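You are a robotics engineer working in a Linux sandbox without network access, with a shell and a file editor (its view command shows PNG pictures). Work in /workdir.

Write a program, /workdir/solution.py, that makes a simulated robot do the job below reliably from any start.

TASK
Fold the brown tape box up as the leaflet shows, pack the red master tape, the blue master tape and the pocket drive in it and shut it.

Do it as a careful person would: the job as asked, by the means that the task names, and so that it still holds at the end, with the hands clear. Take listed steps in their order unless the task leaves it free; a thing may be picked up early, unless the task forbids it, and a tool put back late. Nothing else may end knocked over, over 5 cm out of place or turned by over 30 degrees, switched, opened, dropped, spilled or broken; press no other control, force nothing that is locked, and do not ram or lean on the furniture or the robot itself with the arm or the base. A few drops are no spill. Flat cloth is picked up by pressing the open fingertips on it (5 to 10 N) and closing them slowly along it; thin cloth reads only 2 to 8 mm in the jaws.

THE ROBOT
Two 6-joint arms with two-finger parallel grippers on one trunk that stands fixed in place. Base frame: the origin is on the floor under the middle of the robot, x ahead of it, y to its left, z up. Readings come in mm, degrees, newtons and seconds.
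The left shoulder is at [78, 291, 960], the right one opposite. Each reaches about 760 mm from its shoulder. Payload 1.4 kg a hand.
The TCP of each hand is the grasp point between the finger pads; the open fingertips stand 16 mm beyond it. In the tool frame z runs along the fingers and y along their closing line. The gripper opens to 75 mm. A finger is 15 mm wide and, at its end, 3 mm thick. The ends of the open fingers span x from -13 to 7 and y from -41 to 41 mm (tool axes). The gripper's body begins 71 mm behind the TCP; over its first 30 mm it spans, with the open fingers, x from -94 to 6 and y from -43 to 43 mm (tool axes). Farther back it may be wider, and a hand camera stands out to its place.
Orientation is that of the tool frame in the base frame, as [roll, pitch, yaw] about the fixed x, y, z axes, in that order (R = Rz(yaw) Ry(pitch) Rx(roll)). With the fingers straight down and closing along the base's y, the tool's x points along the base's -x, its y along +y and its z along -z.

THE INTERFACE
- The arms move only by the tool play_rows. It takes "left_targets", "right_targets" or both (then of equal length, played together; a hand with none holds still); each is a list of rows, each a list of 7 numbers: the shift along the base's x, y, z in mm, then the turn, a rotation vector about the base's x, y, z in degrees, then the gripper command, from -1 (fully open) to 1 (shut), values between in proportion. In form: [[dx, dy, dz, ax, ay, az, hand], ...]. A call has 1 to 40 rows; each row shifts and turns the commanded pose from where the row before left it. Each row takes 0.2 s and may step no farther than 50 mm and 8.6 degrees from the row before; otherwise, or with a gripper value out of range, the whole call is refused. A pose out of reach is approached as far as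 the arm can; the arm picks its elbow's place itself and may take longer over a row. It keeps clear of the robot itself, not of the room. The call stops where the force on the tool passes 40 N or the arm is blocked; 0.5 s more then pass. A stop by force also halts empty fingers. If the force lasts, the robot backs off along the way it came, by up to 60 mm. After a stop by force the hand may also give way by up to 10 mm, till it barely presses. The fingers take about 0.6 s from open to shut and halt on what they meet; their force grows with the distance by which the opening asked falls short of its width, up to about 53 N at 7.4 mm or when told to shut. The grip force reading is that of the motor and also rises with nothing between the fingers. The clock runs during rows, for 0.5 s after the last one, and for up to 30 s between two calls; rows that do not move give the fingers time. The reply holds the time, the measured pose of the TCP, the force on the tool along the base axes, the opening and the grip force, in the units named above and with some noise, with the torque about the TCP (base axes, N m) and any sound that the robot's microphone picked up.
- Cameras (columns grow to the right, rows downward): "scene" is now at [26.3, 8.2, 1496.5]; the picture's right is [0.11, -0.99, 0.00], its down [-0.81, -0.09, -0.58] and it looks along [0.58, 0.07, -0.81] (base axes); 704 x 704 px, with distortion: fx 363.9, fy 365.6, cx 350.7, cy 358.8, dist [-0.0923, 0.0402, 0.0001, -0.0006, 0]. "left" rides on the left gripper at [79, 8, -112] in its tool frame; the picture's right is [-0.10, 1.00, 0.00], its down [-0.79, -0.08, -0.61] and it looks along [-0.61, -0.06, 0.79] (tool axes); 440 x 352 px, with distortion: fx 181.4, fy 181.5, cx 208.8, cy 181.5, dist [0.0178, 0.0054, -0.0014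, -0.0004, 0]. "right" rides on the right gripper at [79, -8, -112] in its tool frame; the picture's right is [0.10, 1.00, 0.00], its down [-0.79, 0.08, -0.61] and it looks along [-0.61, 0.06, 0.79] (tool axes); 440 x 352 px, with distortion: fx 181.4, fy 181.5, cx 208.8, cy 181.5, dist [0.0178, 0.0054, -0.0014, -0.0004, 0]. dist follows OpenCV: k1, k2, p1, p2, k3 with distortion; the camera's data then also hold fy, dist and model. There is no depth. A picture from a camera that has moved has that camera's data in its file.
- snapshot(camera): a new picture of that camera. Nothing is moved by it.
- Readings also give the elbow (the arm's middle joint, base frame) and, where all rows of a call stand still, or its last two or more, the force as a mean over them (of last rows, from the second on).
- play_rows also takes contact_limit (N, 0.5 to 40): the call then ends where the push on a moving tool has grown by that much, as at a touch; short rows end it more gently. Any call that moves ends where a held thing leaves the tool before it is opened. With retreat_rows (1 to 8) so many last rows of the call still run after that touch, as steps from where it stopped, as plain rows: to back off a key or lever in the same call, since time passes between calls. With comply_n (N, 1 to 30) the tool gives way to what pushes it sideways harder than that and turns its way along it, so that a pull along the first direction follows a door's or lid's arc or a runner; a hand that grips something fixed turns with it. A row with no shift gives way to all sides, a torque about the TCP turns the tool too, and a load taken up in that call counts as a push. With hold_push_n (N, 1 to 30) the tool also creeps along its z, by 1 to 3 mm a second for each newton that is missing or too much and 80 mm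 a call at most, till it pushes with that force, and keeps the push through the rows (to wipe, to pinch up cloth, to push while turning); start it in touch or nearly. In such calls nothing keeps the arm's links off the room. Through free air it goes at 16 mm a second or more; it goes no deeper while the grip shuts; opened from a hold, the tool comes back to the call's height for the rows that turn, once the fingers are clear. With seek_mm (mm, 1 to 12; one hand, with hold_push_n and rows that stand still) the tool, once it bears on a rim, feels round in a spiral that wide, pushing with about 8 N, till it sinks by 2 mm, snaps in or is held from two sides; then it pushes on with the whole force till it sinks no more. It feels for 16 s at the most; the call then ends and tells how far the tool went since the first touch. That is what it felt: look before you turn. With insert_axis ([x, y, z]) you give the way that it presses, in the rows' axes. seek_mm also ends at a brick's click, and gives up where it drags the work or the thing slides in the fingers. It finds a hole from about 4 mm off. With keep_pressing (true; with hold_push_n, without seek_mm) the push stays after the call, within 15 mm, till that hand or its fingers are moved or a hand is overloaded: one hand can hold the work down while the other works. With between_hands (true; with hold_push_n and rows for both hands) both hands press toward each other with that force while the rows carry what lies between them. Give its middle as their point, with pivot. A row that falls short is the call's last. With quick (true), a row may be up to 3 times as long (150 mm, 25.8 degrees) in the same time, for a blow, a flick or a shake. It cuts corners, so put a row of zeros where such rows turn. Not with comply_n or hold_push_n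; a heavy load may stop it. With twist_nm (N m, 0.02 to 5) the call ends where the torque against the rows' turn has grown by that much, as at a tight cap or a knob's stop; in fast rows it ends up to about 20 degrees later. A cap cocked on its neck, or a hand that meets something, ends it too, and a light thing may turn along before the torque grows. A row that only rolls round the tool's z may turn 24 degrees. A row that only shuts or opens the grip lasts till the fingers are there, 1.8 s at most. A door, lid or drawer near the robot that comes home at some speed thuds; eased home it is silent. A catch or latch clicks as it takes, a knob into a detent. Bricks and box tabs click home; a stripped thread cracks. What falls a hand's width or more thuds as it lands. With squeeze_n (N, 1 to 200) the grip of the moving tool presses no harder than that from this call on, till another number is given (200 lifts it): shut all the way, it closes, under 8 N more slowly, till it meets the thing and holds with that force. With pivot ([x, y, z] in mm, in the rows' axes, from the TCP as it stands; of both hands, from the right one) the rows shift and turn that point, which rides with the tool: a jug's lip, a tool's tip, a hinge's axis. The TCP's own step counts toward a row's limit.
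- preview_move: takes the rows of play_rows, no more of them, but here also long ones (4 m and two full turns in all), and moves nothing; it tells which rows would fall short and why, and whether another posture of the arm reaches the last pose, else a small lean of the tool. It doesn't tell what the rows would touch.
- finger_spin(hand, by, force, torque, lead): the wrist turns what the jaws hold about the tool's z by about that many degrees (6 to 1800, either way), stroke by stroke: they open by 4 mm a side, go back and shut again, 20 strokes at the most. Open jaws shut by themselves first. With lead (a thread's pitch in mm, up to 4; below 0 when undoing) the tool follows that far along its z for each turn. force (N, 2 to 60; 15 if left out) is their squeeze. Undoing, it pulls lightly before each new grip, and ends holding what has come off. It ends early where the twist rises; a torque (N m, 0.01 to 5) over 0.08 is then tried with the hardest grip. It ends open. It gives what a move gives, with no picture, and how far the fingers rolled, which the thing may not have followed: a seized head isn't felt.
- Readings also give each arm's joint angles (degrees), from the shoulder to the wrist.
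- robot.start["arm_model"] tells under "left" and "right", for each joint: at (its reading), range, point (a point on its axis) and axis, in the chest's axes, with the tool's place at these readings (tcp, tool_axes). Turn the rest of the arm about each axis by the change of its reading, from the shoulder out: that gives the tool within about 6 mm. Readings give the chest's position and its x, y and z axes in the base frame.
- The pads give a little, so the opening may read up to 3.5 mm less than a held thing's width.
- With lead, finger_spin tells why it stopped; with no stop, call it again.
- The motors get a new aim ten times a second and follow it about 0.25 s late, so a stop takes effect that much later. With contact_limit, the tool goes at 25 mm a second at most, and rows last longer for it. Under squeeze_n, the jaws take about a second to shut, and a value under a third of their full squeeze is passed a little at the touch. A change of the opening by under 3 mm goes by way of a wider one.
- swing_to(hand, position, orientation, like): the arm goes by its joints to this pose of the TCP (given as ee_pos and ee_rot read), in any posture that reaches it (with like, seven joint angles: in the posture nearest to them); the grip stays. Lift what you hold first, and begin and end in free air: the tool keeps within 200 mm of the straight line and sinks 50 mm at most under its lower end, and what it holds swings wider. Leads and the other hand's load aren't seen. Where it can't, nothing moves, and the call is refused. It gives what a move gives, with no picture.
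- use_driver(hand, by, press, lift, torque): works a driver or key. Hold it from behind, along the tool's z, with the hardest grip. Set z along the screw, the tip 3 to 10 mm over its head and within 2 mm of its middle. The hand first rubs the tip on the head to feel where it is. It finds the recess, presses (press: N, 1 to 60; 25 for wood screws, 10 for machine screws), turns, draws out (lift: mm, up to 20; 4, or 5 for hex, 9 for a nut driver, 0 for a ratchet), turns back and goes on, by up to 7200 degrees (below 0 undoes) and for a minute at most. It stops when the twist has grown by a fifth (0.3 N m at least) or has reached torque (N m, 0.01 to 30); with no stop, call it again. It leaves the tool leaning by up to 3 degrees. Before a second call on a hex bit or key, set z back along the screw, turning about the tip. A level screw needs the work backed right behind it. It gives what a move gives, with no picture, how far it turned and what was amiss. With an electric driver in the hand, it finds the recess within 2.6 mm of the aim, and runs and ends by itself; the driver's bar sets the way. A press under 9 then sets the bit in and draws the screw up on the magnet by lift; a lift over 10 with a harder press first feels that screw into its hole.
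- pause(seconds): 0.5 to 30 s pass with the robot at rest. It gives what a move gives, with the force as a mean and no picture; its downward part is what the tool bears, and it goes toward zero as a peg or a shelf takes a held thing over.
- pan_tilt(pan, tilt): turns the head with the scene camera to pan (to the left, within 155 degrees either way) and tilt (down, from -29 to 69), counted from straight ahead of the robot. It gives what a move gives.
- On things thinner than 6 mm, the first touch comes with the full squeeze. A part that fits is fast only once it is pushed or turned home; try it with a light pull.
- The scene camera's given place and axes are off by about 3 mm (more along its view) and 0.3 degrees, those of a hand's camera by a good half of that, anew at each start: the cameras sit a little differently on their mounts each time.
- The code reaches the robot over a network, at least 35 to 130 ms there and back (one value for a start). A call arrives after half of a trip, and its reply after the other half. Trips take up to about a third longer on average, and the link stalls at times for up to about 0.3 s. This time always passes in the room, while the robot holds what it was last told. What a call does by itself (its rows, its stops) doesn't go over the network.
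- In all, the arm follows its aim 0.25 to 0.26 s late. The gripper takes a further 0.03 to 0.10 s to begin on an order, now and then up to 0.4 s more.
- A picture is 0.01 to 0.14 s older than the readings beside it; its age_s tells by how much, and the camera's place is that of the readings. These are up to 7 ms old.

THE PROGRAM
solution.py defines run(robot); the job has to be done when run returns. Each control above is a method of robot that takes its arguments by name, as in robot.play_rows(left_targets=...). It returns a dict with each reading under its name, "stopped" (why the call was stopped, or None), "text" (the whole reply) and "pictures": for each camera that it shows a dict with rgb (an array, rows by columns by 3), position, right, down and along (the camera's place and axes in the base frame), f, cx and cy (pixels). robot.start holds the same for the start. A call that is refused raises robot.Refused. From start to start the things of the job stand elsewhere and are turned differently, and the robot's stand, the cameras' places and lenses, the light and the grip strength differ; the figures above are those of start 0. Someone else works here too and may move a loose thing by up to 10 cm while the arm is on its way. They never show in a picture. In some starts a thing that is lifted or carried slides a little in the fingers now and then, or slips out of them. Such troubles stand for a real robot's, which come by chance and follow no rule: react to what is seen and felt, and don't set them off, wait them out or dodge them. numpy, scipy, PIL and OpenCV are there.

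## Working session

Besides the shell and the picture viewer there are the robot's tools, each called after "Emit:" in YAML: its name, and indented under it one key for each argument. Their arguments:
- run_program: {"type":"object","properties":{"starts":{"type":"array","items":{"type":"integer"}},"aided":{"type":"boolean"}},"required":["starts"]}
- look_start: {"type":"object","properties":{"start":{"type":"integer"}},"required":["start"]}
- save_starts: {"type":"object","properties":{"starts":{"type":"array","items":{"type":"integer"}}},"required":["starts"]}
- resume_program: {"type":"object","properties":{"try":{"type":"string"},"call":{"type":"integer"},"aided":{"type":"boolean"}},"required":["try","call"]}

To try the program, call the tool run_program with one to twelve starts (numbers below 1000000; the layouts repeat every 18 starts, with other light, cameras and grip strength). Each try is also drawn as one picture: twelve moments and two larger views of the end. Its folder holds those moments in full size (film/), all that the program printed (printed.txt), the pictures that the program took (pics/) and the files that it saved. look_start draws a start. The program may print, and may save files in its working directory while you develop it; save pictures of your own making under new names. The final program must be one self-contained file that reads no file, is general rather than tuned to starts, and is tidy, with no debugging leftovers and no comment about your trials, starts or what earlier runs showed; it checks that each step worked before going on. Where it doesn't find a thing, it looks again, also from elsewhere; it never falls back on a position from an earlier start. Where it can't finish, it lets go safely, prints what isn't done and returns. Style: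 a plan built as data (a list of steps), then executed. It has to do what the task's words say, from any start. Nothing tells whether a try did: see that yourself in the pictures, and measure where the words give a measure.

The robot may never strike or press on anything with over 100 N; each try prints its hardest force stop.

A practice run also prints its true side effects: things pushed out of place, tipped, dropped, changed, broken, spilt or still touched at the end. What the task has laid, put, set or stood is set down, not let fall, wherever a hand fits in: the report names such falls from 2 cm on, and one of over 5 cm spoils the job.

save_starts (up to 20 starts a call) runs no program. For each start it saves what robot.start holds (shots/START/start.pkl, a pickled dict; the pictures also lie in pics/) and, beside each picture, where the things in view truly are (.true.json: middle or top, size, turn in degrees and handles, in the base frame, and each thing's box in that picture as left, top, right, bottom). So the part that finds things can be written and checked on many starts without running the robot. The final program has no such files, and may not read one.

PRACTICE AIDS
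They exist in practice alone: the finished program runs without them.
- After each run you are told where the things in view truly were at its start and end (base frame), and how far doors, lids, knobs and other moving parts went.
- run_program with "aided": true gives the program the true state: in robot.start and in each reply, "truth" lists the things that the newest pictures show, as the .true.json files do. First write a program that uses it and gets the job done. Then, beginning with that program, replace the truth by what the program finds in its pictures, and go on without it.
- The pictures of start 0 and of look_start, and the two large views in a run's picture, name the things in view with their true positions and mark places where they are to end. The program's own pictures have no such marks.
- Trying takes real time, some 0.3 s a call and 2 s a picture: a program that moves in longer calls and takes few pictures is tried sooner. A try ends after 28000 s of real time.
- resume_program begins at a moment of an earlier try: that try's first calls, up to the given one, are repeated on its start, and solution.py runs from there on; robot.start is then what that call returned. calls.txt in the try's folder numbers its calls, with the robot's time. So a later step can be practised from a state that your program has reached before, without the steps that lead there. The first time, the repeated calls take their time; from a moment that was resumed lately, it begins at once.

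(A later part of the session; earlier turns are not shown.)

View /workdir/pics/a.png

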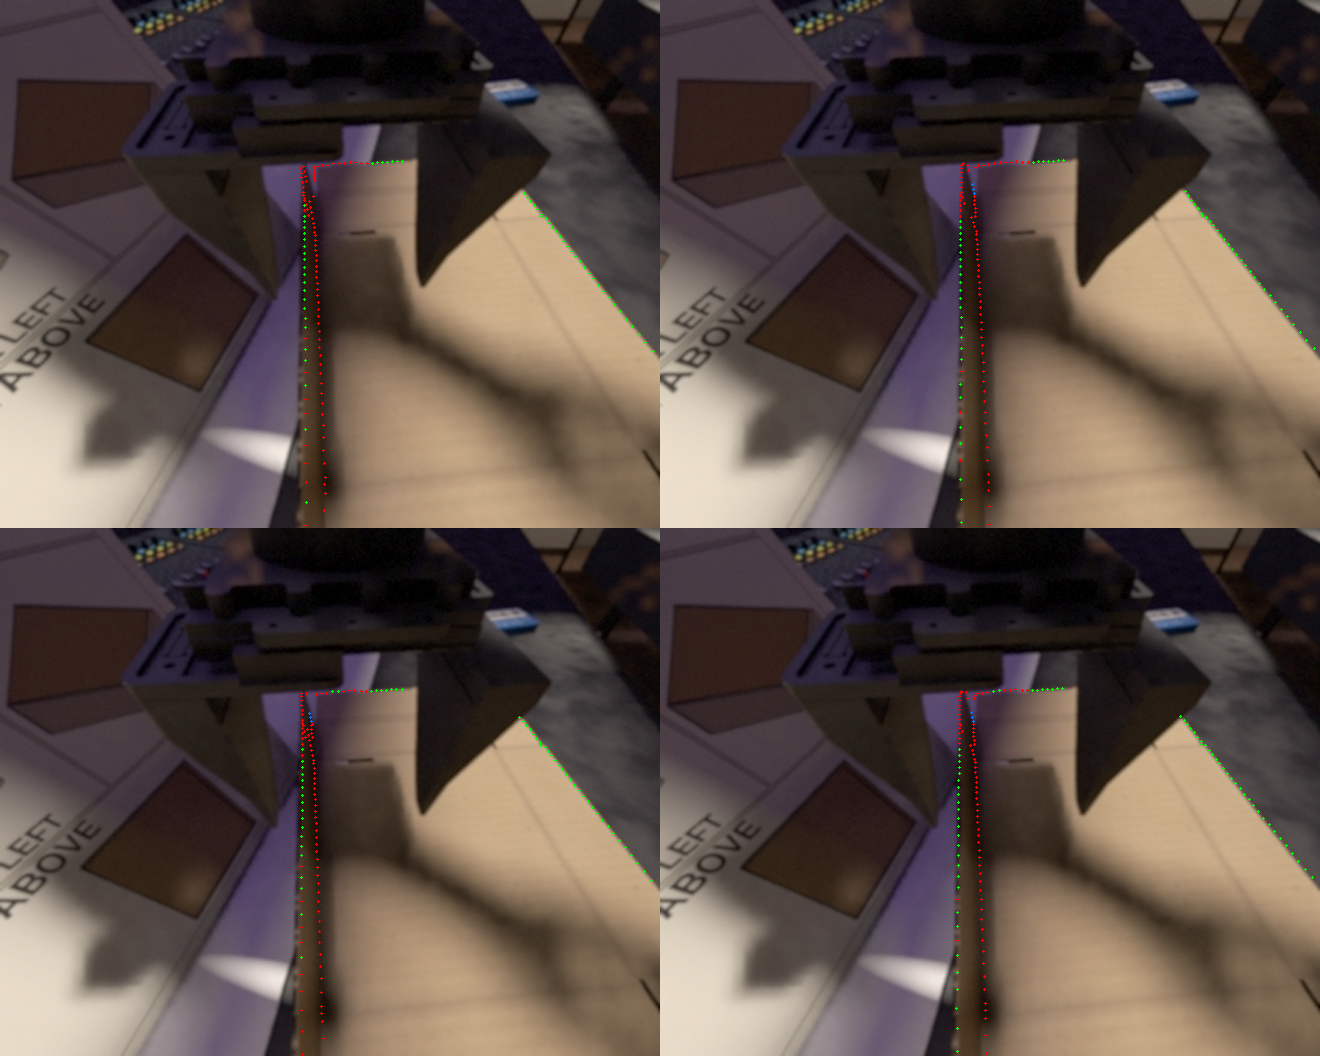

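```bash
cd /workdir && wc -l src/* && cat src/p1_core.py src/p2_rig.py
```

```text
   195 src/p1_core.py
   276 src/p2_rig.py
    92 src/p3_box.py
   451 src/p4_eyes.py
   189 src/p5_job.py
   442 src/p6_fold.py
   216 src/p7_items.py
   113 src/p8_lid.py
    52 src/p9_plan.py
    75 src/zz_dev.py
  2101 total
import contextlib
import copy
import itertools
import re

import numpy as np
import cv2
from scipy.ndimage import map_coordinates
from scipy.spatial import ConvexHull
from scipy.spatial.transform import Rotation

X, Y, Z = np.eye(3)
HANDS = ("left", "right")


def vec(*values):
    return np.array(values, float)


def unit(v):
    v = np.asarray(v, float)
    return v / (np.linalg.norm(v) + 1e-12)


def turn(rotvec):
    """Rotation matrix of a rotation vector in degrees."""
    return cv2.Rodrigues(np.radians(np.asarray(rotvec, float)))[0]


def turn_of(matrix):
    """Rotation vector, in degrees, of a rotation matrix."""
    return Rotation.from_matrix(matrix).as_rotvec(degrees=True)


def rx(a):
    return turn(X * a)


def ry(a):
    return turn(Y * a)


def rz(a):
    return turn(Z * a)


def sind(a):
    return np.sin(np.radians(a))


def cosd(a):
    return np.cos(np.radians(a))


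def atan2d(y, x):
    return np.degrees(np.arctan2(y, x))


def wrap(a, period=360.0):
    return (a + period / 2) % period - period / 2


DOWN = np.diag([-1.0, 1.0, -1.0])


# ---------------------------------------------------------------- arm kinematics

SHOULDER_OUT, UPPER_ARM, FOREARM, ELBOW_BEND, WRIST = 20.0, 264.0, 252.2, 13.76, 74.0
TCP_FROM_WRIST = vec(44.0, 0, 166.3)
JOINT_LOW = vec(-100, -60, 24, -84.5, 6, -114.5)
JOINT_HIGH = vec(100, 112, 168, 84.5, 174, 114.5)


def side_of(hand):
    return 1.0 if hand == "left" else -1.0


def shoulder(hand):
    return vec(60, 300 * side_of(hand), 960)


def forward(hand, q):
    """TCP, tool axes, and a point and the axis of each joint."""
    s = side_of(hand)
    plane = rz(-s * q[0])
    p2 = shoulder(hand) + plane @ X * SHOULDER_OUT
    along = lambda a: plane @ vec(sind(a), 0, cosd(a))
    p3 = p2 + UPPER_ARM * along(q[1])
    p4 = p3 + FOREARM * along(q[1] + q[2] - ELBOW_BEND)
    pitch = q[1] + q[2] + q[3]
    p5 = p4 + WRIST * along(pitch)
    wrist = plane @ ry(pitch)
    R = wrist @ rx(s * (90 - q[4])) @ rz(-s * q[5])
    axes = [-s * Z, plane @ Y, plane @ Y, plane @ Y, -s * wrist @ X, -s * R @ Z]
    return p5 + R @ TCP_FROM_WRIST, R, np.array([shoulder(hand), p2, p3, p4, p5, p5]), np.array(axes)


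def inverse(hand, p, R):
    """Joint angles for a pose, and by how much (mm or degrees) the pose is beyond the limits."""
    s = side_of(hand)
    w = p - R @ TCP_FROM_WRIST - shoulder(hand)
    azimuth = atan2d(w[1], w[0])
    local = rz(-azimuth) @ R
    pitch = atan2d(local[0, 2], local[2, 2]) % 360
    lean = -np.degrees(np.arcsin(np.clip(local[1, 2], -1, 1)))
    roll = atan2d(local[1, 0], local[1, 1])
    r = np.hypot(w[0], w[1]) - SHOULDER_OUT - WRIST * sind(pitch)
    h = w[2] - WRIST * cosd(pitch)
    d = np.hypot(r, h)
    bend = np.degrees(np.arccos(np.clip((d * d - UPPER_ARM ** 2 - FOREARM ** 2) / (2 * UPPER_ARM * FOREARM), -1, 1)))
    q2 = atan2d(r, h) - atan2d(FOREARM * sind(bend), UPPER_ARM + FOREARM * cosd(bend))
    q3 = bend + ELBOW_BEND
    q = vec(-s * azimuth, q2, q3, wrap(pitch - q2 - q3), 90 - s * lean, -s * roll)
    excess = max(np.max(JOINT_LOW - q), np.max(q - JOINT_HIGH)) + max(0.0, d - UPPER_ARM - FOREARM)
    return q, excess


def nearest_joints(hand, p, R, point):
    """Joint angles that put a point of the tool at p; its orientation gives way at the limits."""
    q, excess = inverse(hand, p - R @ point, R)
    if excess <= 0:
        return q
    q = np.clip(q, JOINT_LOW, JOINT_HIGH)
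    for _ in range(25):
        tcp, now, at, axes = forward(hand, q)
        here = tcp + now @ point
        error = np.r_[p - here, 0.25 * turn_of(R @ now.T)]
        J = np.vstack([np.radians(np.cross(axes, here - at)).T, 0.25 * axes.T])
        free = np.ones(6, bool)
        for _ in range(3):
            step = np.linalg.solve((J * free).T @ (J * free) + 0.02 * np.eye(6), (J * free).T @ error)
            free &= ~(((q <= JOINT_LOW) & (step < 0)) | ((q >= JOINT_HIGH) & (step > 0)))
        step *= free * min(1.0, 10 / (np.abs(step).max() + 1e-9))
        q = np.clip(q + step, JOINT_LOW, JOINT_HIGH)
        if np.abs(step).max() < 0.02:
            break
    return q


def weight_torques(hand, q):
    """Torque of the arm's own weight, in N m, about its three pitch joints."""
    tcp, R, at, axes = forward(hand, q)
    centres = np.array([(at[1] + at[2]) / 2, (at[2] + at[3]) / 2, at[4], tcp + R @ vec(-40, 0, -100)])
    weights = 9.81e-3 * vec(1.2, 0.9, 0.7, 0.9)
    outward = np.cross(axes[1], Z)
    return vec(*[weights[j:] @ ((centres[j:] - at[j + 1]) @ outward) for j in range(3)])


def bent(hand, q, errors):
    """True joint angles for read ones; errors holds six offsets and three compliances."""
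    sag = np.zeros(6)
    sag[1:4] = errors[6:9] * weight_torques(hand, q)
    return q + errors[:6] + sag


def true_pose(hand, q, errors):
    tcp, R, _, _ = forward(hand, bent(hand, q, errors))
    return tcp + errors[9:12], R


def joints_for(hand, p, R, point, errors):
    """Read joint angles at which a point of the tool is truly at p."""
    q = np.clip(inverse(hand, p - R @ point, R)[0], JOINT_LOW, JOINT_HIGH)
    for _ in range(2):
        tcp, axes, _, _ = forward(hand, q)
        true_tcp, true_axes = true_pose(hand, q, errors)
        shift = true_tcp + true_axes @ point - tcp - axes @ point
        q = nearest_joints(hand, p - shift, axes @ true_axes.T @ R, point)
    return q


class Frame:
    """An origin and axes in the base frame."""

    def __init__(self, origin, axes):
        self.origin, self.axes = np.asarray(origin, float), axes

    def at(self, x, y, z=0.0):
        return self.origin + self.axes @ vec(x, y, z)

    def local(self, points):
        return (points - self.origin) @ self.axes

    def world(self, points):
        return points @ self.axes.T + self.origin

    def seen_from(self, other):
        return Frame(other.local(self.origin), other.axes.T @ self.axes)

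    def nudged(self, change):
        """Shifted and turned along its own axes."""
        return Frame(self.at(*change[:3]), self.axes @ turn(change[3:6]))

    def child(self, x, y, yaw):
        return Frame(self.at(x, y), self.axes @ rz(yaw))


# ---------------------------------------------------------------- moving the arms

TABLE = 750.0
OPEN = 75.0
TIP = vec(0, 0, 16)
COMPLIANCE = vec(0.72, 0.72, 0.72, 5.7, 5.7, 5.7)       # degrees per N m
STICTION = vec(0.22, 0.33, 0.33, 0.22, 0.28, 0.3)       # degrees that a joint trails its order
FARTHEST = 96.0                                         # mm that an order may lie beyond the hand
NEAREST = 239.0                                         # the least x to which a low hand is ordered
PARKED = {"left": vec(190, 440, 990), "right": vec(190, -440, 990)}


class Trouble(Exception):
    """A step did not go as planned."""


class Stopped(Trouble):
    """A move ended early; the hands have let go and backed off."""


def fingertip(side, opening):
    """The inner edge of one fingertip in the tool frame; side is the sign of its y."""
    return vec(0, side * opening / 2, 16)


class Goal:
    """Where a point of the tool is to be, the opening ordered, and the forces to exert.

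    The joints are soft, so a force is exerted by ordering them beyond the pose by what it bends them.
    loads lists pairs of a point of the tool and a force along the base axes.
    """

    def __init__(self, place, axes, opening, point=TIP, loads=(), pace=25.0, rows=1):
        self.place, self.axes, self.opening, self.point = np.asarray(place, float), axes, opening, point
        self.force = sum((np.asarray(f, float) for _, f in loads), np.zeros(3))
        self.torque = sum((np.cross(axes @ (at - point), f) for at, f in loads), np.zeros(3))
        self.pace, self.rows = pace, rows

    def but(self, **changes):
        other = copy.copy(self)
        other.__dict__.update(changes)
        return other

    def about(self, point):
        """The same goal, told for another point of the tool."""
        shift = self.axes @ (point - self.point)
        return self.but(place=self.place + shift, point=point, torque=self.torque - np.cross(shift, self.force))

    def eased(self, rows=3):
        return self.but(force=np.zeros(3), torque=np.zeros(3), rows=rows)

    def toward(self, other, share):
        mixed = {name: getattr(self, name) + share * (getattr(other, name) - getattr(self, name))
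                 for name in ("place", "opening", "point", "force", "torque")}
        return other.but(axes=turn(share * turn_of(other.axes @ self.axes.T)) @ self.axes, **mixed)


def bending(hand, q, goal):
    """By how much a goal's loads bend the joints at the angles q."""
    tcp, R, at, axes = forward(hand, q)
    bend = COMPLIANCE * (np.cross(axes, tcp + R @ goal.point - at) @ goal.force + axes @ goal.torque) / 1000
    return bend * min(1.0, FARTHEST / (np.linalg.norm(forward(hand, q + bend)[0] - tcp) + 1e-9))


def fits_rows(hand, start, end, count):
    """Whether the way between two sets of joint angles may be gone in so many rows."""
    poses = [forward(hand, q)[:2] for q in np.linspace(start, end, count + 1)]
    return all(np.linalg.norm(b - a) < 48 and np.linalg.norm(turn_of(B @ A.T)) < 8.3 for (a, A), (b, B) in zip(poses, poses[1:]))


class Rig:
    """Moves the hands to true poses, given the errors of the arms' readings."""

    def __init__(self, robot):
        self.robot = robot
        self.reading, self.carrying, self.clicks, self.adrift = robot.start, None, 0, set()
        self.head_turns = itertools.cycle([vec(*robot.start["head pan, tilt"]) + way for way in ((-14, -4), (12, 3), (0, 0))])
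        self.errors = {hand: np.zeros(12) for hand in HANDS}
        self.ordered, self.wanted, self.drift, self.offset, self.goal = {}, {}, {}, {}, {}
        for hand in HANDS:
            self.restart(hand, min(OPEN, self.width(hand)))

    def restart(self, hand, opening):
        """Takes the measured pose for the ordered one."""
        self.ordered[hand] = self.wanted[hand] = self.joints(hand)
        self.drift[hand], self.offset[hand] = np.zeros((2, 6))
        self.goal[hand] = Goal(self.where(hand), self.pose(hand)[1], opening)

    def joints(self, hand):
        return np.array(self.reading[hand + "_joint angles"])[[0, 1, 3, 4, 5, 6]]

    def width(self, hand):
        return self.reading[hand + "_grip_width"]

    def laden(self, hand):
        return bool(self.carrying) and hand == "right"

    def grips_card(self, hand):
        return not self.laden(hand) and self.width(hand) > self.goal[hand].opening + 1.5

    def force(self, hand):
        return np.array(self.reading[hand + "_contact_force"])

    def pose(self, hand):
        return true_pose(hand, self.joints(hand), self.errors[hand])

    def where(self, hand, point=TIP):
        tcp, axes = self.pose(hand)
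        return tcp + axes @ point

    def joints_at(self, hand, goal):
        return joints_for(hand, goal.place, goal.axes, goal.point, self.errors[hand])

    def reaches(self, hand, goal, elbow=0.0):
        """Whether the arm can take a goal's pose with room left in its joints, and more of it in the elbow."""
        q = self.joints_at(hand, goal)
        return bool(np.all(q > JOINT_LOW + 1) and np.all(q < JOINT_HIGH - 1) and q[2] > JOINT_LOW[2] + elbow)

    def exerts(self, hand, goal):
        """Whether the arm can also be ordered as far beyond a goal as its loads ask, clear of the robot's body."""
        q = self.joints_at(hand, goal)
        order = q + bending(hand, q, goal)
        return (self.reaches(hand, goal, 10) and bool(np.all(order > JOINT_LOW - 2) and np.all(order < JOINT_HIGH + 2))
                and forward(hand, order)[0][0] > NEAREST)

    def order_for(self, hand, goal):
        """The joint angles to order for a goal, allowing for its loads and for friction."""
        q = self.joints_at(hand, goal)
        self.drift[hand] = np.clip(self.drift[hand] + (q - self.wanted[hand]) / 0.6, -1, 1)
        self.wanted[hand] = q
        order = q + bending(hand, q, goal) + STICTION * self.drift[hand] + self.offset[hand]
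        return np.clip(order, JOINT_LOW - 0.3, JOINT_HIGH + 0.3)

    def line(self, hand, goals):
        """Goals, one a row, along straight lines through the given ones."""
        steps, last = [], self.goal[hand]
        for goal in goals:
            if np.abs(goal.point - last.point)[[0, 2]].max() > 0.1:
                last = last.about(goal.point)
            turned = np.linalg.norm(turn_of(goal.axes @ last.axes.T))
            moved = np.linalg.norm(goal.place - last.place)
            count = int(np.ceil(max(goal.rows, moved / goal.pace, turned / min(7.0, goal.pace / 2.5)) - 1e-6))
            steps += [last.toward(goal, i / count) for i in range(1, count + 1)]
            last = goal
        return steps

    def swing(self, hand, goal, height):
        """Goals that rise to a height over the table, turn the wrist the way that it can, and sink to a goal."""
        start = self.goal[hand].eased(1).about(goal.point)
        ends = [g.but(place=vec(*g.place[:2], max(g.place[2], TABLE + height)), pace=40.0) for g in (start, goal)]
        first, last = (self.joints_at(hand, g) for g in ends)
        count = int(np.ceil(max(1, np.linalg.norm(ends[1].place - ends[0].place) / 40, np.abs(last - first)[3:].max() / 7)))
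        across = [ends[0].toward(ends[1], i / count).but(
            axes=true_pose(hand, first + (last - first) * i / count, self.errors[hand])[1], pace=45.0, rows=1)
            for i in range(1, count + 1)]
        return ends[:1] * int(ends[0].place[2] > start.place[2] + 1) + across + [goal]

    def orders_for(self, steps):
        """For each row that takes the hands through their steps together: its step, and each hand's joint angles and opening."""
        rows = []
        for i in range(max(map(len, steps.values()))):
            before = dict(self.ordered)
            for hand in steps:
                self.goal[hand] = steps[hand][min(i, len(steps[hand]) - 1)]
                self.ordered[hand] = self.order_for(hand, self.goal[hand])
            parts = next(count for count in itertools.count(1) if all(fits_rows(hand, before[hand], self.ordered[hand], count) for hand in steps))
            rows += [(i, {hand: (before[hand] + (self.ordered[hand] - before[hand]) * part / parts, self.goal[hand].opening)
                          for hand in steps}) for part in range(1, parts + 1)]
        return rows

    def play(self, steps, squeeze):
        """Plays steps; after an early end it gives the reason and the steps that are left."""
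        poses = {hand: forward(hand, self.ordered[hand])[:2] for hand in steps}
        rows = self.orders_for(steps)
        for first in range(0, len(rows), 40):
            chunk, options = rows[first:first + 40], {} if squeeze is None else {"squeeze_n": squeeze}
            for _, orders in chunk:
                for hand, (q, opening) in orders.items():
                    (a, A), (b, B) = poses[hand], forward(hand, q)[:2]
                    grip, poses[hand] = np.clip(1 - 2 * opening / OPEN, -1, 1), (b, B)
                    options.setdefault(hand + "_targets", []).append(np.r_[b - a, turn_of(B @ A.T), grip].tolist())
            self.reading = self.robot.play_rows(**options)
            self.clicks += str(self.reading.get("heard")).count("click")
            why = self.reading["stopped"] or next((text for key, text in self.reading.items() if "reach" in key and text), None)
            if why:
                self.adrift.update(HANDS)
                number = re.search(r"row (\d+)", str(why))
                step, orders = chunk[min(int(number[1]), len(chunk)) - 1 if number else 0]
                self.ordered.update({hand: self.joints(hand) for hand in HANDS} if self.reading["stopped"] else
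                                    {hand: q for hand, (q, _) in orders.items()})
                return str(why), {hand: steps.get(hand, [])[step:] or [self.goal[hand]] for hand in HANDS}
        return None, None

    def move(self, squeeze=None, **ways):
        """Takes the hands through their lists of goals, together.

        A hand that presses on something is meant to be blocked. Card that leaves the jaws is no reason to stop;
        if it keeps doing so, it is barely touched, and the jaws give it room.
        """
        steps = {hand: self.line(hand, goals) for hand, goals in ways.items()}
        for again in range(6):
            why, steps = self.play(steps, squeeze)
            if not why:
                return
            pressing = any(np.linalg.norm(left[0].force) > 6.5 for left in steps.values())
            say('  (%s)' % why[30:60].strip())  # DEV
            if "blocked" in why and pressing:
                if max(map(len, steps.values())) == 1:
                    return
            elif self.carrying or "left the tool" not in why:
                break
            elif again:
                hand = "left" if "left hand" in why else "right"
                steps[hand] = [goal.but(opening=goal.opening + 3.5 * (goal.opening > 6)) for goal in steps[hand]]
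        self.back_off()
        raise Stopped("a move was stopped: " + why)

    def back_off(self):
        """Lets go of the box, about the lower fingertip, draws the hands back and orders their poses anew."""
        for hand in HANDS:
            if self.where(hand)[2] < TABLE + 62 or self.grips_card(hand):
                axes, width, wide = self.pose(hand)[1], self.width(hand), self.width(hand) > 11
                lower, opening = -np.sign(axes[2, 1]), OPEN if wide else 26
                here = Goal(self.where(hand, fingertip(lower, width)), axes, 0 if self.laden(hand) else width, fingertip(lower, width))
                loose = here if self.laden(hand) else here.but(opening=opening, point=fingertip(lower, opening))
                back = loose.but(place=here.place + 66 * (Z if wide else unit(Z - 2 * axes[:, 2])), pace=14.0)
                self.goal[hand] = here
                self.play({hand: self.line(hand, [loose.but(rows=5), back, back.but(rows=2)])}, 200)
        for hand in HANDS:
            tcp, axes, _, _ = forward(hand, np.clip(self.joints(hand), JOINT_LOW + 3, JOINT_HIGH - 3))
            self.anchor(hand, inverse(hand, vec(max(tcp[0], NEAREST + 6), tcp[1], tcp[2] + 8), axes)[0])
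            ordered = self.ordered[hand]
            self.restart(hand, self.goal[hand].opening)
            self.ordered[hand] = ordered
        if self.width("right") < 30:
            self.carrying = None

    def anchor(self, hand, q):
        """Orders joint angles outright: rows only shift the order, and an early end leaves that uncertain."""
        tcp, axes, _, _ = forward(hand, q)
        try:
            self.reading = self.robot.swing_to(hand=hand, position=tcp.tolist(), like=np.insert(q, 2, 0).tolist(),
                                               orientation=Rotation.from_matrix(axes).as_euler("xyz", degrees=True).tolist())
        except self.robot.Refused:
            say('  anchor refused', hand)  # DEV
            return
        self.ordered[hand] = q
        self.adrift.discard(hand)

    def go(self, hand, *goals, squeeze=None):
        self.move(squeeze, **{hand: goals})

    def aim(self, hand, *goals, squeeze=None):
        """Goes through goals in free air, then adds to the coming orders what the joints trail by."""
        self.go(hand, *goals, squeeze=squeeze)
        say('  aim', hand[0], (self.goal[hand].place - self.where(hand, self.goal[hand].point)).round()) if AIMS else 0  # DEV
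        self.offset[hand] = np.clip(self.offset[hand] + self.wanted[hand] - self.joints(hand), -1.2, 1.2)

    def travel(self, height=90.0, **goals):
        self.offset.update({hand: np.zeros(6) for hand in goals})
        self.move(200, **{hand: self.swing(hand, goal, height) for hand, goal in goals.items()})
        for hand in goals:
            if hand in self.adrift and not self.laden(hand):
                self.anchor(hand, np.clip(self.ordered[hand], JOINT_LOW + 1, JOINT_HIGH - 1))

    def wait(self, seconds):
        self.reading = self.robot.pause(seconds=seconds)

    def turn_head(self):
        pan, tilt = next(self.head_turns)
        self.reading = self.robot.pan_tilt(pan=float(pan), tilt=float(min(tilt, 69)))

    def park(self, *hands):
        self.travel(130.0, **{hand: Goal(PARKED[hand], DOWN, 0 if self.laden(hand) else OPEN) for hand in hands})
```

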